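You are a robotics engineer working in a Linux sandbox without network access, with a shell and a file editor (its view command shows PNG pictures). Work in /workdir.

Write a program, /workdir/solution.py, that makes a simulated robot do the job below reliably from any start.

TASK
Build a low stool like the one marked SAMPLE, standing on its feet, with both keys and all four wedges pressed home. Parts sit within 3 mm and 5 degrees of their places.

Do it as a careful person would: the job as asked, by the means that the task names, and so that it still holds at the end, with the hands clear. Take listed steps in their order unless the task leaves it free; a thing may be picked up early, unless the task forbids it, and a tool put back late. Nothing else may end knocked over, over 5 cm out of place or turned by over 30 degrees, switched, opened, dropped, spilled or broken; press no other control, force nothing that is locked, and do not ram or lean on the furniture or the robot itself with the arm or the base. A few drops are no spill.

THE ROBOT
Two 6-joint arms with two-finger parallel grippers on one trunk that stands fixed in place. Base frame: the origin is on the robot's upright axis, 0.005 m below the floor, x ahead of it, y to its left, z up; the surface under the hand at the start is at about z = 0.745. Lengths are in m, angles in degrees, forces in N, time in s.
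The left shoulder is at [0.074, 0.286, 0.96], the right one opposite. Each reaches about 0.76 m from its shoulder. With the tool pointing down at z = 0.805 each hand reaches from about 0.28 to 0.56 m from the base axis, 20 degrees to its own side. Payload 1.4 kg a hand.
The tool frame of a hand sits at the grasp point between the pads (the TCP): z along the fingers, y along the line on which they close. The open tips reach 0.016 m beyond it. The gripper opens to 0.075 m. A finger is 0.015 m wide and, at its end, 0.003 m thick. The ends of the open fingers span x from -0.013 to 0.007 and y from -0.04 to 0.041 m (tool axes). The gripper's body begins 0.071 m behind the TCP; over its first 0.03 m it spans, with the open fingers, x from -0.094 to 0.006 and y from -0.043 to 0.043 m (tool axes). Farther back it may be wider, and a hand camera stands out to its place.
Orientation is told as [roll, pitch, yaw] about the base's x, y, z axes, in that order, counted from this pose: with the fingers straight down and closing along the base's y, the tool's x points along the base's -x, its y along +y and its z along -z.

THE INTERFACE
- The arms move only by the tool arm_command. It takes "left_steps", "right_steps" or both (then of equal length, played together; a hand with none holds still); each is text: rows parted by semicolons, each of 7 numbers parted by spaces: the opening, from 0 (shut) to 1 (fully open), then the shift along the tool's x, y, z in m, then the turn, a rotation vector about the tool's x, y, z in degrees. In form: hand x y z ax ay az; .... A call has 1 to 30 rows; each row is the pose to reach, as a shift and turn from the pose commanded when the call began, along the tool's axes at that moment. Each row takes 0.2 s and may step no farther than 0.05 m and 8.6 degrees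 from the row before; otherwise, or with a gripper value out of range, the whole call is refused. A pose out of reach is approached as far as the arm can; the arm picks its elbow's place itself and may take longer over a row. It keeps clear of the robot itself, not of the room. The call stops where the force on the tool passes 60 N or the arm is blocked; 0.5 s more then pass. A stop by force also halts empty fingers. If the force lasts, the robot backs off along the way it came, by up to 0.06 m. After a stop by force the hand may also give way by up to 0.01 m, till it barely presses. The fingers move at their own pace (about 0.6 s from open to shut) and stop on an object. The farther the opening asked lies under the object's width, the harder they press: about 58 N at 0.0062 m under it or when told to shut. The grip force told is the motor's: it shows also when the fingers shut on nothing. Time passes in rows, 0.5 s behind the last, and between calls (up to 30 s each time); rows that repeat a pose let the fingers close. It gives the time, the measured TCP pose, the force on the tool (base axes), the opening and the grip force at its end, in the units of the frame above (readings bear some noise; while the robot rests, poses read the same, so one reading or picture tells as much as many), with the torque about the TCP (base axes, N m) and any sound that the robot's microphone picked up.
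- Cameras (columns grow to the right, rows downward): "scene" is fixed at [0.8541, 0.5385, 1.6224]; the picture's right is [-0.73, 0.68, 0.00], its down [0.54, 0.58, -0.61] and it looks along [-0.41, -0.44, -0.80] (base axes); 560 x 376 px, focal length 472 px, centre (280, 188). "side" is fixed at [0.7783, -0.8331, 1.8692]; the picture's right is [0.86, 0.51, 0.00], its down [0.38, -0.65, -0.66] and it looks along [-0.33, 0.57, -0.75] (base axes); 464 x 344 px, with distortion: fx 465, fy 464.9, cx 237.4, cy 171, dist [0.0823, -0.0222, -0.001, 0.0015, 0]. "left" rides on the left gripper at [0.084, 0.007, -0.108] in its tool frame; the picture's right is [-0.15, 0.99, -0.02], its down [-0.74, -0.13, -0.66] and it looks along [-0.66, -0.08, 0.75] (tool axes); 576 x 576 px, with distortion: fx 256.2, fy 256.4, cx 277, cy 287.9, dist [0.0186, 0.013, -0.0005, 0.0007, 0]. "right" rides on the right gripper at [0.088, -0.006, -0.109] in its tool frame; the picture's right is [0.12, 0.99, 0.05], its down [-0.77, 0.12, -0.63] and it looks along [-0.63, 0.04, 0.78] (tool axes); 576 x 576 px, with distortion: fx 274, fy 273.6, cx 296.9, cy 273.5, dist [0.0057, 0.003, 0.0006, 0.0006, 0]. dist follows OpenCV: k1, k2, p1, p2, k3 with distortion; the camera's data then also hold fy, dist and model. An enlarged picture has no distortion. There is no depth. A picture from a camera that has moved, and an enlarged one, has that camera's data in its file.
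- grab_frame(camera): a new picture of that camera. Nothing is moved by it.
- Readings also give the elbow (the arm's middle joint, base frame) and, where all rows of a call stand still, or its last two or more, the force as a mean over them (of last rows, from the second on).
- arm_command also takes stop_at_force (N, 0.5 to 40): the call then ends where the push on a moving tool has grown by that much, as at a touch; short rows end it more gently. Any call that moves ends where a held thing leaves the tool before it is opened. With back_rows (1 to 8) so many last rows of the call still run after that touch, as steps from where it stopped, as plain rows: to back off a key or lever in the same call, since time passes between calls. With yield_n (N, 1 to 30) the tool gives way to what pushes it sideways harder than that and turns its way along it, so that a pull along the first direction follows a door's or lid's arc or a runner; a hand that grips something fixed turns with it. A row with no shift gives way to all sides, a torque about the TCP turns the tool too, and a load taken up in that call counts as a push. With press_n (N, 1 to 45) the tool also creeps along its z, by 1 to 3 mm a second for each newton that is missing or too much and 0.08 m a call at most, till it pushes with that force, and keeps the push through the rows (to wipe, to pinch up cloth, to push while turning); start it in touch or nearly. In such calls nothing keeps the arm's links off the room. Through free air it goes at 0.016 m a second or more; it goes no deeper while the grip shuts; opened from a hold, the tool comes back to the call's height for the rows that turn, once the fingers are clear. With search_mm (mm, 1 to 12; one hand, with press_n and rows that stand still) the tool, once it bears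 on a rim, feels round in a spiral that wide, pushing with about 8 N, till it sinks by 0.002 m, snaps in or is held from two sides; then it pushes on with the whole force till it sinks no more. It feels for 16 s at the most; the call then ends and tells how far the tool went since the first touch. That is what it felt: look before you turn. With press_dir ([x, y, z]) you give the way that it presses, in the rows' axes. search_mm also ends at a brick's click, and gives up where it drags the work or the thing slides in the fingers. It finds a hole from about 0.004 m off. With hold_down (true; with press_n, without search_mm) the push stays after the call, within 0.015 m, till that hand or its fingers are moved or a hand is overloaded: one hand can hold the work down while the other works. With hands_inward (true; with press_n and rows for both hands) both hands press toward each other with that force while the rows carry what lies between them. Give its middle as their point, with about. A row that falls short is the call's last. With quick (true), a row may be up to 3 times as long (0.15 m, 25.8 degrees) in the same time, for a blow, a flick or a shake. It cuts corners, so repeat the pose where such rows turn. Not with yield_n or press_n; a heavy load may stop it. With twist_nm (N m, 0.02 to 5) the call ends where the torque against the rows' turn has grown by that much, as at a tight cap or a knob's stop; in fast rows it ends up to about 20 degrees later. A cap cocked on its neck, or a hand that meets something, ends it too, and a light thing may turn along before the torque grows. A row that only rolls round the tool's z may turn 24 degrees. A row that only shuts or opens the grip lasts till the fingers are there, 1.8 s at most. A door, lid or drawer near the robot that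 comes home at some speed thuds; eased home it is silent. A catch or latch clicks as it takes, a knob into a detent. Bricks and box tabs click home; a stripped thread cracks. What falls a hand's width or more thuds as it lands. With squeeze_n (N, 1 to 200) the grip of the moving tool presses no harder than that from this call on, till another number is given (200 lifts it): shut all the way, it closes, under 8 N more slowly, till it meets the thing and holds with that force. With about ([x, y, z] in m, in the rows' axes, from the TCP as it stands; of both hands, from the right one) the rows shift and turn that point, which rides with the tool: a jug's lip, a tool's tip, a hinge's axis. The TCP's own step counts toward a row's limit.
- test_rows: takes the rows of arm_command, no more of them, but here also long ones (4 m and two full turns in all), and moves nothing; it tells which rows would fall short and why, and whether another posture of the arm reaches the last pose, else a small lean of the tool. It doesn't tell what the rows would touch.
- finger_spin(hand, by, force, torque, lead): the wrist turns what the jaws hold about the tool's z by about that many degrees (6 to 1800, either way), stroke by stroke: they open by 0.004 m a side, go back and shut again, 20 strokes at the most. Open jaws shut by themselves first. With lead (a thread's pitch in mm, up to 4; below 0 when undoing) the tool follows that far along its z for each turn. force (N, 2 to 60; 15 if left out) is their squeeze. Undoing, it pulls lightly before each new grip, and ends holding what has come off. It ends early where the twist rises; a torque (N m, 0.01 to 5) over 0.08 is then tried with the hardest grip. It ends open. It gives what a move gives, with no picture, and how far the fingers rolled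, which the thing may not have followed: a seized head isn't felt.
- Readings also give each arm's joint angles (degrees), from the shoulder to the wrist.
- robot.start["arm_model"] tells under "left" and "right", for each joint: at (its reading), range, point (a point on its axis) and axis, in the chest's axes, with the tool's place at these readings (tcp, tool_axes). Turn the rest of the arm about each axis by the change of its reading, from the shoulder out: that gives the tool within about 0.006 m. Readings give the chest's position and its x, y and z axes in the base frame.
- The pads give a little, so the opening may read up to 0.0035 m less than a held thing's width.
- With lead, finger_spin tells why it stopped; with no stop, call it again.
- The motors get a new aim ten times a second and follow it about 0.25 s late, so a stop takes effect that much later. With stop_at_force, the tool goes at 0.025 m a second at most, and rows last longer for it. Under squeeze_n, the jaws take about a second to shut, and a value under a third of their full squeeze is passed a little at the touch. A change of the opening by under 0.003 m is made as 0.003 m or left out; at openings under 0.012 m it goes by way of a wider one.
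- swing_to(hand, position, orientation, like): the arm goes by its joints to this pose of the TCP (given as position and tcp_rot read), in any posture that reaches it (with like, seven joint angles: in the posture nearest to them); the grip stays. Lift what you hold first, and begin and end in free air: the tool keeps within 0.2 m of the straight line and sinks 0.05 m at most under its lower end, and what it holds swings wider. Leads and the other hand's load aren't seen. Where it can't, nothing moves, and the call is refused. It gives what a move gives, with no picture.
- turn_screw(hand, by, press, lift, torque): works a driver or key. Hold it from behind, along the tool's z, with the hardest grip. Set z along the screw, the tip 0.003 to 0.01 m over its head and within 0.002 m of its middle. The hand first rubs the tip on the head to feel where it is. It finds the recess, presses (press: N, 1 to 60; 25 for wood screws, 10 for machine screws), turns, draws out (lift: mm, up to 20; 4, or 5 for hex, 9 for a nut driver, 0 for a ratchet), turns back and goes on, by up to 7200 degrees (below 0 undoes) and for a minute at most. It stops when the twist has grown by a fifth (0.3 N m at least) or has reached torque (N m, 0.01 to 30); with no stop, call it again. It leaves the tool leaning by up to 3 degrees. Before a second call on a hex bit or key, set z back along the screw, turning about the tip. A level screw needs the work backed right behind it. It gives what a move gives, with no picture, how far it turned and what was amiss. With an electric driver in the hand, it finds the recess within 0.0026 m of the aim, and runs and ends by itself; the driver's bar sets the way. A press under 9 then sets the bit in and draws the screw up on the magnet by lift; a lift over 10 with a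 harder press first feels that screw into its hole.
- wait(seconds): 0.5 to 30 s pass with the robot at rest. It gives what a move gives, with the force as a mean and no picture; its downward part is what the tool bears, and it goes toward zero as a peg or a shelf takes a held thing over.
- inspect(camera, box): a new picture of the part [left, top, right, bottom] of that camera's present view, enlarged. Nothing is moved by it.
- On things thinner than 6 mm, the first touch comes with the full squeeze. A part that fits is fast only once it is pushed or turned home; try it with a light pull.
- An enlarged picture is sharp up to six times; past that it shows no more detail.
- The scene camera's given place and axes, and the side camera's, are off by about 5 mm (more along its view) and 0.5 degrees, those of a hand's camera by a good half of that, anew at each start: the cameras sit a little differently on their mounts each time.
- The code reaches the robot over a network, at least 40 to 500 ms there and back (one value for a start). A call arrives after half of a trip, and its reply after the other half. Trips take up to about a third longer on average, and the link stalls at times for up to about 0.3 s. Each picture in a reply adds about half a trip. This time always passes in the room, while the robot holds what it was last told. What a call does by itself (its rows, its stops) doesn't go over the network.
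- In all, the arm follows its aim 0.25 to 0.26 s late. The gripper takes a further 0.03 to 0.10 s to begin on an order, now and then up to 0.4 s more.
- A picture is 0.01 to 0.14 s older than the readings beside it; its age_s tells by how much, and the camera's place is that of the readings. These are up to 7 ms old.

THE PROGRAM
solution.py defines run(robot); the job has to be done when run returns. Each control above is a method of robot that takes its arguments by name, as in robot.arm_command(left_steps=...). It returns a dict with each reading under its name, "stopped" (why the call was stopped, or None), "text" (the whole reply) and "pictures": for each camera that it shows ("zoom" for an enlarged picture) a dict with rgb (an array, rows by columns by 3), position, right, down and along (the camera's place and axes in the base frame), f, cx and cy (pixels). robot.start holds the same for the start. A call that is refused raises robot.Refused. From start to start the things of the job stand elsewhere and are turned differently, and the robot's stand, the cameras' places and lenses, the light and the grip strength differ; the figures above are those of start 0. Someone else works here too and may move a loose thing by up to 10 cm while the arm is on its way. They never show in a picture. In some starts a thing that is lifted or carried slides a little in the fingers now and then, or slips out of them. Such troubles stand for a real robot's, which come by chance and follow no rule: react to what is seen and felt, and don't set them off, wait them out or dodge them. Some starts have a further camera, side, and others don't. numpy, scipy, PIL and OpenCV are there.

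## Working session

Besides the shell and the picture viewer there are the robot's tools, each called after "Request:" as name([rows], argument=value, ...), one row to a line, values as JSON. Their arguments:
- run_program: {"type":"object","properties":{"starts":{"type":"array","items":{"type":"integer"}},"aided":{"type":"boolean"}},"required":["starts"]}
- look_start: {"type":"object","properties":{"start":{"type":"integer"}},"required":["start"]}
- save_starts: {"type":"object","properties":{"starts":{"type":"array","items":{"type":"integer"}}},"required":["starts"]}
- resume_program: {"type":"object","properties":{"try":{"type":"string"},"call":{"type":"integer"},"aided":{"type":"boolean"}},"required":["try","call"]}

Start 0 reads:
time: 0.0
left_position: [0.2718, 0.0367, 0.9669]
left_tcp_rot: [-0.1, -0.5, -0.6]
left_ft_force: [-0.5, 0.6, -0.9]
left_moment: [0.0, 0.01, 0.01]
left_width: 0.0749
left_grasp_force: 0.0
left_joint angles: [46.0, 20.7, 0.0, 82.8, 76.0, 90.3, 45.4]
left_elbow: [0.139, 0.218, 1.2071]
right_position: [0.305, -0.2504, 0.9665]
right_tcp_rot: [0.5, -0.1, 0.5]
right_ft_force: [-0.7, 0.1, 0.0]
right_moment: [0.0, 0.03, 0.03]
right_width: 0.0749
right_grasp_force: 0.1
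right_joint angles: [9.5, 4.5, 0.0, 103.0, 72.3, 89.5, 9.1]
right_elbow: [0.1, -0.2931, 1.223]
chest position: [-0.0002, -0.0, 0.9601]
chest axes: [[1.0, 0.0003, 0.0], [-0.0003, 1.0, 0.0], [0.0, 0.0, 1.0]]
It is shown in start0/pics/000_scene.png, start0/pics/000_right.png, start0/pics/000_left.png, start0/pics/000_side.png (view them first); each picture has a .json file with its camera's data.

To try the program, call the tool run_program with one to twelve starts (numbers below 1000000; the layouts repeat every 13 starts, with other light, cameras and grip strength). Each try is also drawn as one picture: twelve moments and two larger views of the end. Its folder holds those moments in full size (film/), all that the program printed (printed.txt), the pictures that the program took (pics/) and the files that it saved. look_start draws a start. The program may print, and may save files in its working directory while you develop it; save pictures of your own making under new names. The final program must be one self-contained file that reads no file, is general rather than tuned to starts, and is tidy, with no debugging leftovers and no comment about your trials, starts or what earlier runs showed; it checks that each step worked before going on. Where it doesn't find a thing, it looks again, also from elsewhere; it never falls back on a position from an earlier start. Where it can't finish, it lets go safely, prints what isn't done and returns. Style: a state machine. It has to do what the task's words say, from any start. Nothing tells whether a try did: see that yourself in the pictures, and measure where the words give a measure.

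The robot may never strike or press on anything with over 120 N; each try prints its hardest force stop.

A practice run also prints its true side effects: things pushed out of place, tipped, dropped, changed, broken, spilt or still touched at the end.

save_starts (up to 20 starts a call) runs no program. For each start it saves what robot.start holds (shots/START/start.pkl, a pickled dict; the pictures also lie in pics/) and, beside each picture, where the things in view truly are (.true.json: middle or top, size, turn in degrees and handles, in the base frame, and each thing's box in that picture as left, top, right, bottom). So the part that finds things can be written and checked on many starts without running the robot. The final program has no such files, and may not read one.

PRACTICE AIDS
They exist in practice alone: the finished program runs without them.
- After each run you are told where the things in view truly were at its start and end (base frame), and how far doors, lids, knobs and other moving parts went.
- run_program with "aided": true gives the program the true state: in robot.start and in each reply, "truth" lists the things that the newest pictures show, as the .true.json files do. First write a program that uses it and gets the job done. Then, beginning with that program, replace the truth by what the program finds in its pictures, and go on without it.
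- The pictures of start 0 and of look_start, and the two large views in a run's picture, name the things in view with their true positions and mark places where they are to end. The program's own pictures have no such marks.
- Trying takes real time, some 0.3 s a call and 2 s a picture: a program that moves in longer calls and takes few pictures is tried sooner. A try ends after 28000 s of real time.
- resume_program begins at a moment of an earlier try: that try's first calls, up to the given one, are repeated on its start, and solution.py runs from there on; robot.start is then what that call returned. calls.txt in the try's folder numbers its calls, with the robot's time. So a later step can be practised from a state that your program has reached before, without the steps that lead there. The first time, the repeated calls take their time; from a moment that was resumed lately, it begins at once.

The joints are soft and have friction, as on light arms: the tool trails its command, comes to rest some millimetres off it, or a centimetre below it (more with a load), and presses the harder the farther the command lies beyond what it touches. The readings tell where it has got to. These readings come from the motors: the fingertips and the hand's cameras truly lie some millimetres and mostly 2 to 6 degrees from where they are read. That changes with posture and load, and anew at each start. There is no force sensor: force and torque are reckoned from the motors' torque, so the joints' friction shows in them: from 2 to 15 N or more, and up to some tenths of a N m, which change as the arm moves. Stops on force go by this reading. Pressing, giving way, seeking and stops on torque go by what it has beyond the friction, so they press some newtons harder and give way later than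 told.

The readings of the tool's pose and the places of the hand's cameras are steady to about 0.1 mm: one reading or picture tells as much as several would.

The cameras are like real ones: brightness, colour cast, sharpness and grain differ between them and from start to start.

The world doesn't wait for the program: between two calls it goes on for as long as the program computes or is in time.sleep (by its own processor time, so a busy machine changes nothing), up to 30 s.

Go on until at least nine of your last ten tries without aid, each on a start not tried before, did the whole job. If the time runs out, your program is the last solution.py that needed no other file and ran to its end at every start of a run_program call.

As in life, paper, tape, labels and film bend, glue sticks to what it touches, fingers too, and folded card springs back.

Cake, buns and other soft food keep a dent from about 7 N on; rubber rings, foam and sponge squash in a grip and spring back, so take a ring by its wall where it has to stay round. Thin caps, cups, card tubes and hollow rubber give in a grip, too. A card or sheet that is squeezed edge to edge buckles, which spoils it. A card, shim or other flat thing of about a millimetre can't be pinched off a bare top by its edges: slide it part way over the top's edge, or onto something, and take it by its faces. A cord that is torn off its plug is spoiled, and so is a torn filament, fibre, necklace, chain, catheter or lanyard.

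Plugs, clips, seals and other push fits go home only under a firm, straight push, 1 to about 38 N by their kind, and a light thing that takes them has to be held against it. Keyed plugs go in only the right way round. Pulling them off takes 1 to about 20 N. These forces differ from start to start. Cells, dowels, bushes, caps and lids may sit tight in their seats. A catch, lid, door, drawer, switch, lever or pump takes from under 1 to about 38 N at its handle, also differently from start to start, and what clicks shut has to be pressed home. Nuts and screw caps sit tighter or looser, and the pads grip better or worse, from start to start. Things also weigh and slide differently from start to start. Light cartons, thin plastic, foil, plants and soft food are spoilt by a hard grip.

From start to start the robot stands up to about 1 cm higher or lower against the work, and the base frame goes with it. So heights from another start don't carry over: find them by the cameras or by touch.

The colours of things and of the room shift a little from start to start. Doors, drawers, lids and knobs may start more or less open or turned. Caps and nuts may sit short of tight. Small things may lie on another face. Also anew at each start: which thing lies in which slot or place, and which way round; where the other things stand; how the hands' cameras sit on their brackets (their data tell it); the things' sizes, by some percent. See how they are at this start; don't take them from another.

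```bash
cd /workdir; ls -laR . | head -60; cat start0/pics/*.json; nproc; free -g; python3 -c "import sys,numpy,scipy,cv2,PIL;print(sys.version,numpy.__version__,scipy.__version__,cv2.__version__,PIL.__version__)"
```

```text
.:
total 16
drwxr-xr-x  4 agent agent 4096 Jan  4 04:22 .
drwxr-xr-x 22 root  root  4096 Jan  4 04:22 ..
drwxr-xr-x  2 agent agent 4096 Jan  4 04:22 pics
drwxr-xr-x  3 agent agent 4096 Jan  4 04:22 start0

./pics:
total 8
drwxr-xr-x 2 agent agent 4096 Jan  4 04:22 .
drwxr-xr-x 4 agent agent 4096 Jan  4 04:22 ..

./start0:
total 12
drwxr-xr-x 3 agent agent 4096 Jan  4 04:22 .
drwxr-xr-x 4 agent agent 4096 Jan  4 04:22 ..
drwxr-xr-x 2 agent agent 4096 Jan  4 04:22 pics

./start0/pics:
total 1264
drwxr-xr-x 2 agent agent   4096 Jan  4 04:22 .
drwxr-xr-x 3 agent agent   4096 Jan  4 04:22 ..
-rw-r--r-- 1 agent agent    273 Jan  1  1970 000_left.json
-rw-r--r-- 1 agent agent 337225 Jan  1  1970 000_left.png
-rw-r--r-- 1 agent agent    274 Jan  1  1970 000_right.json
-rw-r--r-- 1 agent agent 361638 Jan  1  1970 000_right.png
-rw-r--r-- 1 agent agent    194 Jan  1  1970 000_scene.json
-rw-r--r-- 1 agent agent 330982 Jan  1  1970 000_scene.png
-rw-r--r-- 1 agent agent    274 Jan  1  1970 000_side.json
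-rw-r--r-- 1 agent agent 232132 Jan  1  1970 000_side.png
{"position": [0.1875, 0.0451, 1.0744], "right": [0.1592, 0.9871, 0.0202], "down": [0.7333, -0.132, 0.667], "along": [0.661, -0.0914, -0.7447], "f": 256.2, "cx": 277.0, "cy": 287.9, "fy": 256.4, "dist": [0.0186, 0.013, -0.0005, 0.0007, 0], "model": "radial", "age_s": 0.083}{"position": [0.2169, -0.2573, 1.0741], "right": [-0.125, 0.9913, -0.0413], "down": [0.7667, 0.1229, 0.6301], "along": [0.6298, 0.047, -0.7754], "f": 274.0, "cx": 296.9, "cy": 273.5, "fy": 273.6, "dist": [0.0057, 0.003, 0.0006, 0.0006, 0], "model": "radial", "age_s": 0.093}{"position": [0.8541, 0.5385, 1.6224], "right": [-0.7306, 0.6828, 0.0], "down": [0.543, 0.581, -0.6063], "along": [-0.414, -0.443, -0.7952], "f": 472.4, "cx": 280.0, "cy": 188.0, "age_s": 0.083}{"position": [0.7783, -0.8331, 1.8692], "right": [0.8624, 0.5063, 0.0], "down": [0.382, -0.6506, -0.6563], "along": [-0.3323, 0.566, -0.7545], "f": 465.0, "cx": 237.4, "cy": 171.0, "fy": 464.9, "dist": [0.0823, -0.0222, -0.001, 0.0015, 0], "model": "radial", "age_s": 0.081}2
               total        used        free      shared  buff/cache   available
Mem:               3           0           3           0           0           3
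Swap:              0           0           0
3.13.15 (main, Aug  5 2026, 12:25:43) [GCC 15.3.0] 2.3.5 1.16.1 4.12.0 12.3.0
```

View /workdir/start0/pics/000_scene.png

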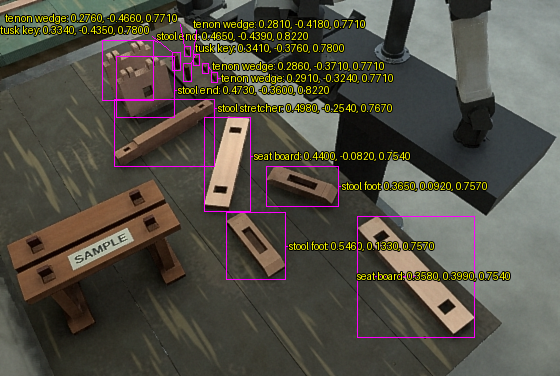

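View /workdir/start0/pics/000_right.png

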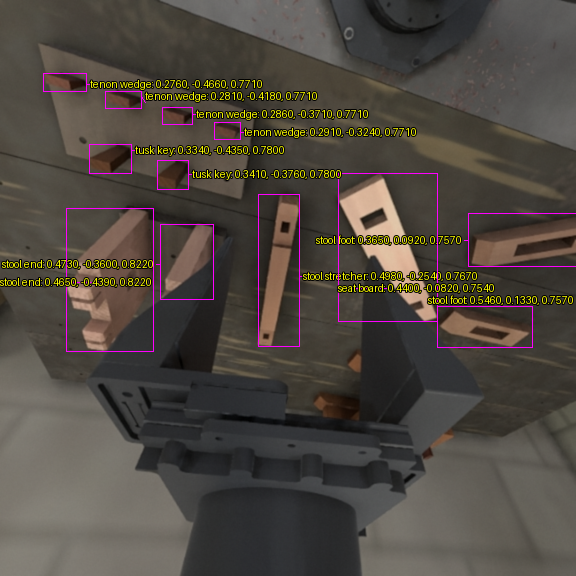

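View /workdir/start0/pics/000_left.png

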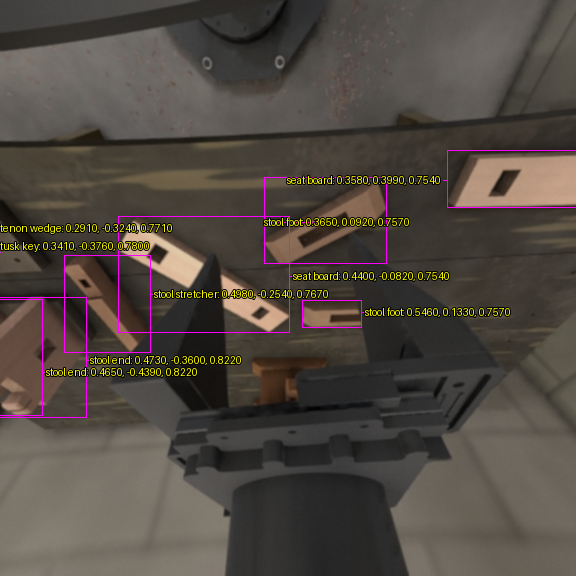

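View /workdir/start0/pics/000_side.png

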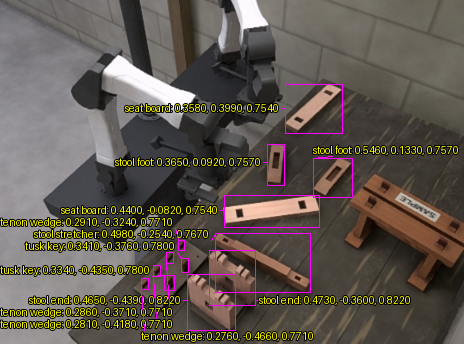

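Request:
save_starts(starts=[0,1,2,3,4,5,6,7,8,9,10,11,12])

```text
shots/0: start.pkl, pics/000_scene.true.json, pics/000_right.true.json, pics/000_left.true.json, pics/000_side.true.json
shots/1: start.pkl, pics/000_scene.true.json, pics/000_right.true.json, pics/000_left.true.json, pics/000_side.true.json
shots/2: start.pkl, pics/000_scene.true.json, pics/000_right.true.json, pics/000_left.true.json, pics/000_side.true.json
shots/3: start.pkl, pics/000_scene.true.json, pics/000_right.true.json, pics/000_left.true.json, pics/000_side.true.json
shots/4: start.pkl, pics/000_scene.true.json, pics/000_right.true.json, pics/000_left.true.json, pics/000_side.true.json
shots/5: start.pkl, pics/000_scene.true.json, pics/000_right.true.json, pics/000_left.true.json, pics/000_side.true.json
shots/6: start.pkl, pics/000_scene.true.json, pics/000_right.true.json, pics/000_left.true.json, pics/000_side.true.json
shots/7: start.pkl, pics/000_scene.true.json, pics/000_right.true.json, pics/000_left.true.json, pics/000_side.true.json
shots/8: start.pkl, pics/000_scene.true.json, pics/000_right.true.json, pics/000_left.true.json, pics/000_side.true.json
shots/9: start.pkl, pics/000_scene.true.json, pics/000_right.true.json, pics/000_left.true.json, pics/000_side.true.json
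shots/10: start.pkl, pics/000_scene.true.json, pics/000_right.true.json, pics/000_left.true.json, pics/000_side.true.json
shots/11: start.pkl, pics/000_scene.true.json, pics/000_right.true.json, pics/000_left.true.json, pics/000_side.true.json
shots/12: start.pkl, pics/000_scene.true.json, pics/000_right.true.json, pics/000_left.true.json, pics/000_side.true.json
```

```bash
cd /workdir; ls shots/0 shots/0/pics; cat shots/0/pics/000_scene.true.json; echo; python3 -c "
import pickle
s=pickle.load(open('shots/0/start.pkl','rb'))
for k,v in s.items():
    if k=='pictures':
        for c,p in v.items(): print(c,{a:(b if a!='rgb' else b.shape) for a,b in p.items()})
    else: print(k,repr(v))
"
```

```text
shots/0:
pics
start.pkl

shots/0/pics:
000_left.json
000_left.png
000_left.true.json
000_right.json
000_right.png
000_right.true.json
000_scene.json
000_scene.png
000_scene.true.json
000_side.json
000_side.png
000_side.true.json
{"time_s": 0.0, "things": [{"name": "stool stretcher", "centre": [0.498, -0.254, 0.767], "size": [0.279, 0.024, 0.043], "yaw": 179.0, "tilt": 0, "foot_top_z": [0.745, 0.788], "box": [114, 99, 214, 166]}, {"name": "stool end", "centre": [0.473, -0.36, 0.822], "size": [0.02, 0.124, 0.146], "yaw": -96.0, "tilt": 0, "foot_top_z": [0.749, 0.895], "box": [116, 56, 174, 117]}, {"name": "stool foot", "centre": [0.365, 0.092, 0.757], "size": [0.042, 0.162, 0.024], "yaw": -157.0, "tilt": 0, "foot_top_z": [0.745, 0.769], "box": [266, 166, 338, 206]}, {"name": "seat board", "centre": [0.44, -0.082, 0.754], "size": [0.277, 0.055, 0.018], "yaw": 40.0, "tilt": 0, "foot_top_z": [0.745, 0.763], "box": [204, 117, 250, 211]}, {"name": "tusk key", "centre": [0.341, -0.376, 0.78], "size": [0.017, 0.01, 0.063], "yaw": -96.0, "tilt": 0, "foot_top_z": [0.749, 0.812], "box":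 [183, 63, 191, 81]}, {"name": "stool end", "centre": [0.465, -0.439, 0.822], "size": [0.02, 0.124, 0.146], "yaw": -96.0, "tilt": 0, "foot_top_z": [0.749, 0.895], "box": [102, 40, 153, 100]}, {"name": "stool foot", "centre": [0.546, 0.133, 0.757], "size": [0.042, 0.162, 0.024], "yaw": 173.0, "tilt": 0, "foot_top_z": [0.745, 0.769], "box": [226, 212, 285, 279]}, {"name": "seat board", "centre": [0.358, 0.399, 0.754], "size": [0.277, 0.055, 0.018], "yaw": 81.0, "tilt": 0, "foot_top_z": [0.745, 0.763], "box": [357, 216, 474, 337]}, {"name": "tusk key", "centre": [0.334, -0.435, 0.78], "size": [0.017, 0.01, 0.063], "yaw": -96.0, "tilt": 0, "foot_top_z": [0.749, 0.812], "box": [172, 52, 180, 70]}, {"name": "tenon wedge", "centre": [0.291, -0.324, 0.771], "size": [0.019, 0.007, 0.036], "yaw": -96.0, "tilt": 0, "foot_top_z": [0.753, 0.788], "box": [211, 72, 217, 82]}, {"name": "tenon wedge", "centre": [0.286, -0.371, 0.771], "size": [0.019, 0.007, 0.036], "yaw": -96.0, "tilt": 0, "foot_top_z": [0.753, 0.788], "box": [202, 63, 208, 73]}, {"name": "tenon wedge", "centre": [0.281, -0.418, 0.771], "size": [0.019, 0.007, 0.036], "yaw": -96.0, "tilt": 0, "foot_top_z": [0.753, 0.788], "box": [193, 54, 199, 65]}, {"name": "tenon wedge", "centre": [0.276, -0.466, 0.771], "size": [0.019, 0.007, 0.036], "yaw": -96.0, "tilt": 0, "foot_top_z": [0.753, 0.788], "box": [184, 46, 190, 56]}]}
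stopped None
text 'time: 0.0\nleft_position: [0.2718, 0.0367, 0.9669]\nleft_tcp_rot: [-0.1, -0.5, -0.6]\nleft_ft_force: [-0.5, 0.6, -0.9]\nleft_moment: [0.0, 0.01, 0.01]\nleft_width: 0.0749\nleft_grasp_force: 0.0\nleft_joint angles: [46.0, 20.7, 0.0, 82.8, 76.0, 90.3, 45.4]\nleft_elbow: [0.139, 0.218, 1.2071]\nright_position: [0.305, -0.2504, 0.9665]\nright_tcp_rot: [0.5, -0.1, 0.5]\nright_ft_force: [-0.7, 0.1, 0.0]\nright_moment: [0.0, 0.03, 0.03]\nright_width: 0.0749\nright_grasp_force: 0.1\nright_joint angles: [9.5, 4.5, 0.0, 103.0, 72.3, 89.5, 9.1]\nright_elbow: [0.1, -0.2931, 1.223]\nchest position: [-0.0002, -0.0, 0.9601]\nchest axes: [[1.0, 0.0003, 0.0], [-0.0003, 1.0, 0.0], [0.0, 0.0, 1.0]]'
time 0.0
left_position [0.2718, 0.0367, 0.9669]
left_tcp_rot [-0.1, -0.5, -0.6]
left_ft_force [-0.5, 0.6, -0.9]
left_moment [0.0, 0.01, 0.01]
left_width 0.0749
left_grasp_force 0.0
left_joint angles [46.0, 20.7, 0.0, 82.8, 76.0, 90.3, 45.4]
left_elbow [0.139, 0.218, 1.2071]
right_position [0.305, -0.2504, 0.9665]
right_tcp_rot [0.5, -0.1, 0.5]
right_ft_force [-0.7, 0.1, 0.0]
right_moment [0.0, 0.03, 0.03]
right_width 0.0749
right_grasp_force 0.1
right_joint angles [9.5, 4.5, 0.0, 103.0, 72.3, 89.5, 9.1]
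right_elbow [0.1, -0.2931, 1.223]
chest position [-0.0002, -0.0, 0.9601]
chest axes [[1.0, 0.0003, 0.0], [-0.0003, 1.0, 0.0], [0.0, 0.0, 1.0]]
scene {'position': array([0.8541, 0.5385, 1.6224]), 'right': array([-0.7306,  0.6828,  0.    ]), 'down': array([ 0.543 ,  0.581 , -0.6063]), 'along': array([-0.414 , -0.443 , -0.7952]), 'f': 472.4, 'cx': 280.0, 'cy': 188.0, 'age_s': 0.083, 'rgb': (376, 560, 3)}
right {'position': array([ 0.2169, -0.2573,  1.0741]), 'right': array([-0.125 ,  0.9913, -0.0413]), 'down': array([0.7667, 0.1229, 0.6301]), 'along': array([ 0.6298,  0.047 , -0.7754]), 'f': 274.0, 'cx': 296.9, 'cy': 273.5, 'fy': 273.6, 'dist': array([0.0057, 0.003 , 0.0006, 0.0006, 0.    ]), 'model': 'radial', 'age_s': 0.093, 'rgb': (576, 576, 3)}
left {'position': array([0.1875, 0.0451, 1.0744]), 'right': array([0.1592, 0.9871, 0.0202]), 'down': array([ 0.7333, -0.132 ,  0.667 ]), 'along': array([ 0.661 , -0.0914, -0.7447]), 'f': 256.2, 'cx': 277.0, 'cy': 287.9, 'fy': 256.4, 'dist': array([ 0.0186,  0.013 , -0.0005,  0.0007,  0.    ]), 'model': 'radial', 'age_s': 0.083, 'rgb': (576, 576, 3)}
side {'position': array([ 0.7783, -0.8331,  1.8692]), 'right': array([0.8624, 0.5063, 0.    ]), 'down': array([ 0.382 , -0.6506, -0.6563]), 'along': array([-0.3323,  0.566 , -0.7545]), 'f': 465.0, 'cx': 237.4, 'cy': 171.0, 'fy': 464.9, 'dist': array([ 0.0823, -0.0222, -0.001 ,  0.0015,  0.    ]), 'model': 'radial', 'age_s': 0.081, 'rgb': (344, 464, 3)}
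arm_model {'left': {'at': [45.99, 20.74, 0.0, 82.83, 75.98, 90.29, 45.42], 'range': [[-148.0, 173.0], [-88.0, 118.0], [0.0, 0.0], [2.0, 175.0], [-88.0, 88.0], [2.0, 178.0], [-118.0, 118.0]], 'point': [[0.06, 0.3, -0.0409], [0.0739, 0.2856, 0.0], [0.0739, 0.2856, 0.0], [0.1388, 0.2184, 0.2469], [0.3141, 0.0369, 0.2477], [0.3419, 0.0081, 0.1741], [0.3148, 0.0365, 0.1384]], 'axis': [[0.0, 0.0, -1.0], [0.7193, 0.6948, 0.0], [0.0, 0.0, 0.0], [0.7193, 0.6948, 0.0], [0.7193, 0.6948, 0.0], [0.6947, -0.7192, 0.0079], [-0.0091, 0.0022, 1.0]], 'slides': [False, False, False, False, False, False, False], 'tcp': [0.272, 0.0366, 0.0071], 'tool_axes': [[-0.9999, 0.0099, -0.0091], [0.0099, 1.0, -0.0021], [0.0091, -0.0022, -1.0]]}, 'right': {'at': [9.51, 4.46, 0.0, 103.03, 72.29, 89.5, 9.06], 'range': [[-148.0, 173.0], [-88.0, 118.0], [0.0, 0.0], [2.0, 175.0], [-88.0, 88.0], [2.0, 178.0], [-118.0, 118.0]], 'point': [[0.06, -0.3, -0.0409], [0.0797, -0.2967, 0.0], [0.0797, -0.2967, 0.0], [0.1, -0.2933, 0.2632], [0.3482, -0.2517, 0.2468], [0.3875, -0.2452, 0.173], [0.3486, -0.2514, 0.1375]], 'axis': [[0.0, 0.0, 1.0], [-0.1652, 0.9863, 0.0], [0.0, 0.0, 0.0], [-0.1652, 0.9863, 0.0], [-0.1652, 0.9863, 0.0], [-0.9863, -0.1652, -0.0039], [0.0024, 0.0092, -1.0]], 'slides': [False, False, False, False, False, False, False], 'tcp': [0.3049, -0.2505, 0.0064], 'tool_axes': [[-1.0, -0.0078, -0.0025], [-0.0078, 0.9999, 0.0092], [0.0024, 0.0092, -1.0]]}}
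```

```bash
cd /workdir; python3 -c "
import json,glob,pickle
for s in range(13):
    print('== start',s)
    st=pickle.load(open(f'shots/{s}/start.pkl','rb'))
    print(st['left_position'],st['right_position'],st['chest position'],[ (c,st[c]['rgb'].shape, st[c]['position'].tolist(),st[c]['f']) for c in ('scene','side') if c in st])
    seen=set()
    for f in sorted(glob.glob(f'shots/{s}/pics/*.true.json')):
        for t in json.load(open(f))['things']:
            k=(t['name'],tuple(t['centre']))
            seen.add((t['name'],tuple(t['centre']),tuple(t['size']),t['yaw'],t['tilt'],tuple(t['foot_top_z'])))
    for x in sorted(seen): print('  ',x)
"
python3 -c "
from PIL import Image
ims=[Image.open(f'/workdir/shots/{s}/pics/000_scene.png') for s in range(12)]
W=Image.new('RGB',(560*3,400*4))
for i,m in enumerate(ims): W.paste(m.resize((560,int(560*m.size[1]/m.size[0]))),(560*(i%3),400*(i//3)))
W.save('/workdir/all_scene.png')
"
```

```text
== start 0
[0.2718, 0.0367, 0.9669] [0.305, -0.2504, 0.9665] [-0.0002, -0.0, 0.9601] []
   ('seat board', (0.358, 0.399, 0.754), (0.277, 0.055, 0.018), 81.0, 0, (0.745, 0.763))
   ('seat board', (0.44, -0.082, 0.754), (0.277, 0.055, 0.018), 40.0, 0, (0.745, 0.763))
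   ('stool end', (0.465, -0.439, 0.822), (0.02, 0.124, 0.146), -96.0, 0, (0.749, 0.895))
   ('stool end', (0.473, -0.36, 0.822), (0.02, 0.124, 0.146), -96.0, 0, (0.749, 0.895))
   ('stool foot', (0.365, 0.092, 0.757), (0.042, 0.162, 0.024), -157.0, 0, (0.745, 0.769))
   ('stool foot', (0.546, 0.133, 0.757), (0.042, 0.162, 0.024), 173.0, 0, (0.745, 0.769))
   ('stool stretcher', (0.498, -0.254, 0.767), (0.279, 0.024, 0.043), 179.0, 0, (0.745, 0.788))
   ('tenon wedge', (0.276, -0.466, 0.771), (0.019, 0.007, 0.036), -96.0, 0, (0.753, 0.788))
   ('tenon wedge', (0.281, -0.418, 0.771), (0.019, 0.007, 0.036), -96.0, 0, (0.753, 0.788))
   ('tenon wedge', (0.286, -0.371, 0.771), (0.019, 0.007, 0.036), -96.0, 0, (0.753, 0.788))
   ('tenon wedge', (0.291, -0.324, 0.771), (0.019, 0.007, 0.036), -96.0, 0, (0.753, 0.788))
   ('tusk key', (0.334, -0.435, 0.78), (0.017, 0.01, 0.063), -96.0, 0, (0.749, 0.812))
   ('tusk key', (0.341, -0.376, 0.78), (0.017, 0.01, 0.063), -96.0, 0, (0.749, 0.812))
== start 1
[0.2718, 0.0403, 0.9598] [0.2873, -0.171, 1.0205] [0.0001, 0.0002, 0.96] []
   ('seat board', (0.538, 0.144, 0.747), (0.264, 0.053, 0.017), 3.0, 0, (0.738, 0.755))
   ('seat board', (0.588, 0.245, 0.747), (0.264, 0.053, 0.017), 165.0, 0, (0.738, 0.755))
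   ('stool end', (0.534, -0.443, 0.812), (0.019, 0.119, 0.14), -95.0, 0, (0.742, 0.882))
   ('stool end', (0.541, -0.368, 0.812), (0.019, 0.119, 0.14), -95.0, 0, (0.742, 0.882))
   ('stool foot', (0.591, -0.017, 0.75), (0.04, 0.155, 0.023), 129.0, 0, (0.738, 0.761))
   ('stool foot', (0.631, 0.421, 0.75), (0.04, 0.155, 0.023), 98.0, 0, (0.738, 0.761))
   ('stool stretcher', (0.504, -0.264, 0.759), (0.266, 0.023, 0.041), -7.0, 0, (0.738, 0.78))
   ('tenon wedge', (0.347, -0.471, 0.763), (0.018, 0.007, 0.034), -95.0, 0, (0.746, 0.78))
   ('tenon wedge', (0.351, -0.426, 0.763), (0.018, 0.007, 0.034), -95.0, 0, (0.746, 0.78))
   ('tenon wedge', (0.356, -0.381, 0.763), (0.018, 0.007, 0.034), -95.0, 0, (0.746, 0.78))
   ('tenon wedge', (0.36, -0.336, 0.763), (0.018, 0.007, 0.034), -95.0, 0, (0.746, 0.78))
   ('tusk key', (0.402, -0.441, 0.772), (0.017, 0.009, 0.06), -95.0, 0, (0.742, 0.802))
   ('tusk key', (0.407, -0.385, 0.772), (0.017, 0.009, 0.06), -95.0, 0, (0.742, 0.802))
== start 2
[0.3012, 0.2582, 0.9584] [0.2986, -0.3926, 0.9564] [-0.0, 0.0002, 0.96] []
   ('seat board', (0.493, 0.553, 0.746), (0.26, 0.052, 0.017), 12.0, 0, (0.737, 0.754))
   ('seat board', (0.53, 0.407, 0.746), (0.26, 0.052, 0.017), 35.0, 0, (0.737, 0.754))
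   ('stool end', (0.622, -0.1, 0.81), (0.019, 0.117, 0.137), -83.0, 0, (0.741, 0.878))
   ('stool end', (0.631, -0.173, 0.81), (0.019, 0.117, 0.137), -83.0, 0, (0.741, 0.878))
   ('stool foot', (0.385, 0.656, 0.748), (0.039, 0.152, 0.022), -111.0, 0, (0.737, 0.759))
   ('stool foot', (0.477, 0.062, 0.748), (0.039, 0.152, 0.022), 9.0, 0, (0.737, 0.759))
   ('stool stretcher', (0.605, 0.14, 0.758), (0.261, 0.022, 0.041), -99.0, 0, (0.737, 0.778))
   ('tenon wedge', (0.439, -0.107, 0.761), (0.018, 0.007, 0.033), -83.0, 0, (0.745, 0.778))
   ('tenon wedge', (0.444, -0.152, 0.761), (0.018, 0.007, 0.033), -83.0, 0, (0.745, 0.778))
   ('tenon wedge', (0.449, -0.196, 0.761), (0.018, 0.007, 0.033), -83.0, 0, (0.745, 0.778))
   ('tenon wedge', (0.455, -0.24, 0.761), (0.018, 0.007, 0.033), -83.0, 0, (0.745, 0.778))
   ('tusk key', (0.495, -0.144, 0.771), (0.016, 0.009, 0.059), -83.0, 0, (0.741, 0.8))
   ('tusk key', (0.501, -0.2, 0.771), (0.016, 0.009, 0.059), -83.0, 0, (0.741, 0.8))
== start 3
[0.3415, 0.2435, 0.9551] [0.2706, -0.0455, 0.9558] [0.0002, 0.0001, 0.96] []
   ('seat board', (0.441, 0.336, 0.743), (0.267, 0.053, 0.017), -4.0, 0, (0.734, 0.751))
   ('seat board', (0.441, 0.434, 0.743), (0.267, 0.053, 0.017), 174.0, 0, (0.734, 0.751))
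   ('stool end', (0.48, -0.279, 0.808), (0.019, 0.12, 0.141), -94.0, 0, (0.738, 0.879))
   ('stool end', (0.485, -0.203, 0.808), (0.019, 0.12, 0.141), -94.0, 0, (0.738, 0.879))
   ('stool foot', (0.512, 0.515, 0.745), (0.04, 0.157, 0.023), 66.0, 0, (0.734, 0.757))
   ('stool foot', (0.546, 0.198, 0.745), (0.04, 0.157, 0.023), -137.0, 0, (0.734, 0.757))
   ('stool stretcher', (0.446, 0.048, 0.755), (0.269, 0.023, 0.042), -151.0, 0, (0.734, 0.776))
   ('tenon wedge', (0.294, -0.312, 0.759), (0.018, 0.007, 0.034), -94.0, 0, (0.742, 0.776))
   ('tenon wedge', (0.297, -0.267, 0.759), (0.018, 0.007, 0.034), -94.0, 0, (0.742, 0.776))
   ('tenon wedge', (0.3, -0.221, 0.759), (0.018, 0.007, 0.034), -94.0, 0, (0.742, 0.776))
   ('tenon wedge', (0.303, -0.175, 0.759), (0.018, 0.007, 0.034), -94.0, 0, (0.742, 0.776))
   ('tusk key', (0.349, -0.281, 0.768), (0.017, 0.01, 0.061), -94.0, 0, (0.738, 0.799))
   ('tusk key', (0.352, -0.223, 0.768), (0.017, 0.01, 0.061), -94.0, 0, (0.738, 0.799))
== start 4
[0.2938, 0.2626, 1.02] [0.2944, -0.4031, 0.9631] [-0.0, -0.0, 0.9599] []
   ('seat board', (0.438, 0.502, 0.751), (0.265, 0.053, 0.017), 26.0, 0, (0.742, 0.759))
   ('seat board', (0.516, 0.183, 0.751), (0.265, 0.053, 0.017), 0.0, 0, (0.742, 0.759))
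   ('stool end', (0.637, -0.086, 0.816), (0.019, 0.119, 0.14), -77.0, 0, (0.746, 0.886))
   ('stool end', (0.654, -0.16, 0.816), (0.019, 0.119, 0.14), -77.0, 0, (0.746, 0.886))
   ('stool foot', (0.404, 0.596, 0.754), (0.04, 0.155, 0.023), -36.0, 0, (0.742, 0.765))
   ('stool foot', (0.438, 0.346, 0.754), (0.04, 0.155, 0.023), 0.0, 0, (0.742, 0.765))
   ('stool stretcher', (0.63, 0.028, 0.763), (0.267, 0.023, 0.042), -162.0, 0, (0.742, 0.784))
   ('tenon wedge', (0.455, -0.112, 0.767), (0.018, 0.007, 0.034), -77.0, 0, (0.75, 0.784))
   ('tenon wedge', (0.465, -0.156, 0.767), (0.018, 0.007, 0.034), -77.0, 0, (0.75, 0.784))
   ('tenon wedge', (0.475, -0.201, 0.767), (0.018, 0.007, 0.034), -77.0, 0, (0.75, 0.784))
   ('tenon wedge', (0.485, -0.245, 0.767), (0.018, 0.007, 0.034), -77.0, 0, (0.75, 0.784))
   ('tusk key', (0.516, -0.144, 0.777), (0.017, 0.009, 0.061), -77.0, 0, (0.746, 0.807))
   ('tusk key', (0.528, -0.199, 0.777), (0.017, 0.009, 0.061), -77.0, 0, (0.746, 0.807))
== start 5
[0.3243, 0.0884, 0.9577] [0.2916, -0.1625, 1.0146] [0.0001, 0.0002, 0.96] []
   ('seat board', (0.459, 0.22, 0.745), (0.264, 0.053, 0.017), -4.0, 0, (0.736, 0.753))
   ('seat board', (0.542, 0.289, 0.745), (0.264, 0.053, 0.017), -3.0, 0, (0.736, 0.753))
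   ('stool end', (0.484, -0.406, 0.81), (0.019, 0.119, 0.139), -97.0, 0, (0.74, 0.88))
   ('stool end', (0.493, -0.332, 0.81), (0.019, 0.119, 0.139), -97.0, 0, (0.74, 0.88))
   ('stool foot', (0.369, 0.403, 0.748), (0.04, 0.154, 0.023), -16.0, 0, (0.736, 0.759))
   ('stool foot', (0.463, 0.048, 0.748), (0.04, 0.154, 0.023), 77.0, 0, (0.736, 0.759))
   ('stool stretcher', (0.44, -0.108, 0.757), (0.266, 0.023, 0.041), -17.0, 0, (0.736, 0.778))
   ('tenon wedge', (0.297, -0.429, 0.761), (0.018, 0.007, 0.034), -97.0, 0, (0.744, 0.778))
   ('tenon wedge', (0.302, -0.384, 0.761), (0.018, 0.007, 0.034), -97.0, 0, (0.744, 0.778))
   ('tenon wedge', (0.307, -0.34, 0.761), (0.018, 0.007, 0.034), -97.0, 0, (0.744, 0.778))
   ('tenon wedge', (0.313, -0.295, 0.761), (0.018, 0.007, 0.034), -97.0, 0, (0.744, 0.778))
   ('tusk key', (0.352, -0.401, 0.77), (0.016, 0.009, 0.06), -97.0, 0, (0.74, 0.8))
   ('tusk key', (0.359, -0.345, 0.77), (0.016, 0.009, 0.06), -97.0, 0, (0.74, 0.8))
== start 6
[0.2704, -0.035, 0.9614] [0.3284, -0.4364, 0.9604] [0.0001, 0.0001, 0.9602] []
   ('seat board', (0.472, 0.014, 0.747), (0.27, 0.054, 0.017), -7.0, 0, (0.739, 0.756))
   ('seat board', (0.57, 0.122, 0.747), (0.27, 0.054, 0.017), -11.0, 0, (0.739, 0.756))
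   ('stool end', (0.419, -0.522, 0.814), (0.019, 0.122, 0.143), -102.0, 0, (0.742, 0.885))
   ('stool end', (0.434, -0.446, 0.814), (0.019, 0.122, 0.143), -102.0, 0, (0.742, 0.885))
   ('stool foot', (0.495, -0.199, 0.75), (0.041, 0.158, 0.023), 16.0, 0, (0.739, 0.762))
   ('stool foot', (0.532, 0.315, 0.75), (0.041, 0.158, 0.023), 1.0, 0, (0.739, 0.762))
   ('stool stretcher', (0.457, -0.335, 0.76), (0.272, 0.023, 0.043), -17.0, 0, (0.739, 0.781))
   ('tenon wedge', (0.229, -0.53, 0.764), (0.018, 0.007, 0.035), -102.0, 0, (0.746, 0.781))
   ('tenon wedge', (0.239, -0.484, 0.764), (0.018, 0.007, 0.035), -102.0, 0, (0.746, 0.781))
   ('tenon wedge', (0.248, -0.439, 0.764), (0.018, 0.007, 0.035), -102.0, 0, (0.746, 0.781))
   ('tenon wedge', (0.257, -0.393, 0.764), (0.018, 0.007, 0.035), -102.0, 0, (0.746, 0.781))
   ('tusk key', (0.289, -0.505, 0.773), (0.017, 0.01, 0.062), -102.0, 0, (0.742, 0.804))
   ('tusk key', (0.3, -0.449, 0.773), (0.017, 0.01, 0.062), -102.0, 0, (0.742, 0.804))
== start 7
[0.2697, 0.0492, 0.9983] [0.2371, -0.4882, 0.9687] [0.0003, 0.0001, 0.9599] []
   ('seat board', (0.455, 0.182, 0.755), (0.278, 0.056, 0.018), 19.0, 0, (0.746, 0.764))
   ('seat board', (0.477, 0.288, 0.755), (0.278, 0.056, 0.018), 26.0, 0, (0.746, 0.764))
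   ('stool end', (0.663, -0.306, 0.824), (0.02, 0.125, 0.147), -75.0, 0, (0.75, 0.897))
   ('stool end', (0.683, -0.382, 0.824), (0.02, 0.125, 0.147), -75.0, 0, (0.75, 0.897))
   ('stool foot', (0.325, 0.428, 0.758), (0.042, 0.163, 0.024), -53.0, 0, (0.746, 0.77))
   ('stool foot', (0.592, -0.036, 0.758), (0.042, 0.163, 0.024), 42.0, 0, (0.746, 0.77))
   ('stool stretcher', (0.419, -0.132, 0.768), (0.28, 0.024, 0.044), -80.0, 0, (0.746, 0.79))
   ('tenon wedge', (0.48, -0.336, 0.772), (0.019, 0.007, 0.036), -75.0, 0, (0.754, 0.79))
   ('tenon wedge', (0.492, -0.382, 0.772), (0.019, 0.007, 0.036), -75.0, 0, (0.754, 0.79))
   ('tenon wedge', (0.504, -0.429, 0.772), (0.019, 0.007, 0.036), -75.0, 0, (0.754, 0.79))
   ('tenon wedge', (0.516, -0.475, 0.772), (0.019, 0.007, 0.036), -75.0, 0, (0.754, 0.79))
   ('tusk key', (0.544, -0.368, 0.782), (0.017, 0.01, 0.063), -75.0, 0, (0.75, 0.814))
   ('tusk key', (0.56, -0.425, 0.782), (0.017, 0.01, 0.063), -75.0, 0, (0.75, 0.814))
== start 8
[0.304, 0.1385, 1.0141] [0.3369, -0.5113, 0.9567] [-0.0, 0.0001, 0.9601] []
   ('seat board', (0.496, 0.314, 0.744), (0.262, 0.052, 0.017), -145.0, 0, (0.735, 0.752))
   ('seat board', (0.621, 0.526, 0.744), (0.262, 0.052, 0.017), -153.0, 0, (0.735, 0.752))
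   ('stool end', (0.613, -0.252, 0.808), (0.019, 0.118, 0.138), -86.0, 0, (0.739, 0.878))
   ('stool end', (0.618, -0.327, 0.808), (0.019, 0.118, 0.138), -86.0, 0, (0.739, 0.878))
   ('stool foot', (0.437, 0.168, 0.747), (0.039, 0.153, 0.022), 99.0, 0, (0.735, 0.758))
   ('stool foot', (0.543, -0.023, 0.747), (0.039, 0.153, 0.022), -147.0, 0, (0.735, 0.758))
   ('stool stretcher', (0.503, 0.099, 0.756), (0.264, 0.022, 0.041), 1.0, 0, (0.735, 0.776))
   ('tenon wedge', (0.429, -0.25, 0.76), (0.018, 0.007, 0.034), -86.0, 0, (0.743, 0.776))
   ('tenon wedge', (0.432, -0.295, 0.76), (0.018, 0.007, 0.034), -86.0, 0, (0.743, 0.776))
   ('tenon wedge', (0.435, -0.339, 0.76), (0.018, 0.007, 0.034), -86.0, 0, (0.743, 0.776))
   ('tenon wedge', (0.439, -0.384, 0.76), (0.018, 0.007, 0.034), -86.0, 0, (0.743, 0.776))
   ('tusk key', (0.484, -0.29, 0.769), (0.016, 0.009, 0.06), -86.0, 0, (0.739, 0.799))
   ('tusk key', (0.487, -0.346, 0.769), (0.016, 0.009, 0.06), -86.0, 0, (0.739, 0.799))
== start 9
[0.3049, 0.1403, 0.9888] [0.2635, -0.461, 1.0121] [-0.0001, 0.0001, 0.9599] []
   ('seat board', (0.504, 0.338, 0.743), (0.263, 0.053, 0.017), 0.0, 0, (0.735, 0.752))
   ('seat board', (0.513, 0.24, 0.743), (0.263, 0.053, 0.017), 12.0, 0, (0.735, 0.752))
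   ('stool end', (0.617, -0.261, 0.808), (0.019, 0.118, 0.139), -86.0, 0, (0.739, 0.878))
   ('stool end', (0.622, -0.336, 0.808), (0.019, 0.118, 0.139), -86.0, 0, (0.739, 0.878))
   ('stool foot', (0.519, 0.444, 0.746), (0.039, 0.154, 0.023), -89.0, 0, (0.735, 0.757))
   ('stool foot', (0.632, 0.052, 0.746), (0.039, 0.154, 0.023), -91.0, 0, (0.735, 0.757))
   ('stool stretcher', (0.499, -0.057, 0.756), (0.265, 0.023, 0.041), 94.0, 0, (0.735, 0.776))
   ('tenon wedge', (0.433, -0.258, 0.759), (0.018, 0.007, 0.034), -86.0, 0, (0.742, 0.776))
   ('tenon wedge', (0.436, -0.303, 0.759), (0.018, 0.007, 0.034), -86.0, 0, (0.742, 0.776))
   ('tenon wedge', (0.439, -0.348, 0.759), (0.018, 0.007, 0.034), -86.0, 0, (0.742, 0.776))
   ('tenon wedge', (0.442, -0.393, 0.759), (0.018, 0.007, 0.034), -86.0, 0, (0.742, 0.776))
   ('tusk key', (0.488, -0.298, 0.769), (0.016, 0.009, 0.06), -86.0, 0, (0.739, 0.799))
   ('tusk key', (0.492, -0.355, 0.769), (0.016, 0.009, 0.06), -86.0, 0, (0.739, 0.799))
== start 10
[0.2973, 0.1522, 0.9708] [0.2775, -0.4303, 0.9683] [-0.0002, 0.0001, 0.96] []
   ('seat board', (0.437, 0.258, 0.758), (0.263, 0.053, 0.017), 31.0, 0, (0.749, 0.766))
   ('seat board', (0.549, 0.447, 0.758), (0.263, 0.053, 0.017), -156.0, 0, (0.749, 0.766))
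   ('stool end', (0.603, -0.165, 0.822), (0.019, 0.118, 0.139), -83.0, 0, (0.753, 0.892))
   ('stool end', (0.612, -0.24, 0.822), (0.019, 0.118, 0.139), -83.0, 0, (0.753, 0.892))
   ('stool foot', (0.488, 0.077, 0.76), (0.039, 0.154, 0.023), 97.0, 0, (0.749, 0.772))
   ('stool foot', (0.543, 0.604, 0.76), (0.039, 0.154, 0.023), 161.0, 0, (0.749, 0.772))
   ('stool stretcher', (0.677, -0.047, 0.77), (0.265, 0.023, 0.041), -178.0, 0, (0.749, 0.79))
   ('tenon wedge', (0.42, -0.172, 0.774), (0.018, 0.007, 0.034), -83.0, 0, (0.757, 0.79))
   ('tenon wedge', (0.425, -0.217, 0.774), (0.018, 0.007, 0.034), -83.0, 0, (0.757, 0.79))
   ('tenon wedge', (0.43, -0.262, 0.774), (0.018, 0.007, 0.034), -83.0, 0, (0.757, 0.79))
   ('tenon wedge', (0.436, -0.306, 0.774), (0.018, 0.007, 0.034), -83.0, 0, (0.757, 0.79))
   ('tusk key', (0.476, -0.21, 0.783), (0.016, 0.009, 0.06), -83.0, 0, (0.753, 0.813))
   ('tusk key', (0.483, -0.266, 0.783), (0.016, 0.009, 0.06), -83.0, 0, (0.753, 0.813))
== start 11
[0.2741, 0.0088, 0.9671] [0.3234, -0.2258, 0.967] [-0.0, -0.0001, 0.9601] []
   ('seat board', (0.527, 0.081, 0.754), (0.271, 0.054, 0.017), -23.0, 0, (0.745, 0.762))
   ('seat board', (0.537, 0.191, 0.754), (0.271, 0.054, 0.017), -14.0, 0, (0.745, 0.762))
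   ('stool end', (0.499, -0.508, 0.82), (0.019, 0.122, 0.143), -99.0, 0, (0.749, 0.892))
   ('stool end', (0.511, -0.432, 0.82), (0.019, 0.122, 0.143), -99.0, 0, (0.749, 0.892))
   ('stool foot', (0.599, -0.16, 0.757), (0.041, 0.158, 0.023), -30.0, 0, (0.745, 0.768))
   ('stool foot', (0.63, 0.293, 0.757), (0.041, 0.158, 0.023), -147.0, 0, (0.745, 0.768))
   ('stool stretcher', (0.477, -0.21, 0.766), (0.272, 0.023, 0.043), 86.0, 0, (0.745, 0.788))
   ('tenon wedge', (0.31, -0.525, 0.77), (0.018, 0.007, 0.035), -99.0, 0, (0.753, 0.788))
   ('tenon wedge', (0.317, -0.479, 0.77), (0.018, 0.007, 0.035), -99.0, 0, (0.753, 0.788))
   ('tenon wedge', (0.324, -0.433, 0.77), (0.018, 0.007, 0.035), -99.0, 0, (0.753, 0.788))
   ('tenon wedge', (0.331, -0.387, 0.77), (0.018, 0.007, 0.035), -99.0, 0, (0.753, 0.788))
   ('tusk key', (0.368, -0.498, 0.78), (0.017, 0.01, 0.062), -99.0, 0, (0.749, 0.811))
   ('tusk key', (0.377, -0.44, 0.78), (0.017, 0.01, 0.062), -99.0, 0, (0.749, 0.811))
== start 12
[0.2858, 0.1722, 0.9957] [0.3127, -0.1169, 0.9526] [0.0, 0.0001, 0.9599] []
   ('seat board', (0.536, 0.236, 0.739), (0.271, 0.054, 0.017), -10.0, 0, (0.73, 0.748))
   ('seat board', (0.549, 0.358, 0.739), (0.271, 0.054, 0.017), -3.0, 0, (0.73, 0.748))
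   ('stool end', (0.592, -0.328, 0.806), (0.019, 0.122, 0.143), -93.0, 0, (0.734, 0.878))
   ('stool end', (0.596, -0.25, 0.806), (0.019, 0.122, 0.143), -93.0, 0, (0.734, 0.878))
   ('stool foot', (0.572, 0.483, 0.742), (0.041, 0.159, 0.023), -81.0, 0, (0.73, 0.754))
   ('stool foot', (0.582, 0.079, 0.742), (0.041, 0.159, 0.023), 60.0, 0, (0.73, 0.754))
   ('stool stretcher', (0.467, -0.015, 0.752), (0.273, 0.023, 0.043), -82.0, 0, (0.73, 0.773))
   ('tenon wedge', (0.406, -0.364, 0.756), (0.018, 0.007, 0.035), -93.0, 0, (0.738, 0.773))
   ('tenon wedge', (0.408, -0.317, 0.756), (0.018, 0.007, 0.035), -93.0, 0, (0.738, 0.773))
   ('tenon wedge', (0.411, -0.271, 0.756), (0.018, 0.007, 0.035), -93.0, 0, (0.738, 0.773))
   ('tenon wedge', (0.413, -0.224, 0.756), (0.018, 0.007, 0.035), -93.0, 0, (0.738, 0.773))
   ('tusk key', (0.461, -0.331, 0.765), (0.017, 0.01, 0.062), -93.0, 0, (0.734, 0.796))
   ('tusk key', (0.464, -0.273, 0.765), (0.017, 0.01, 0.062), -93.0, 0, (0.734, 0.796))
```

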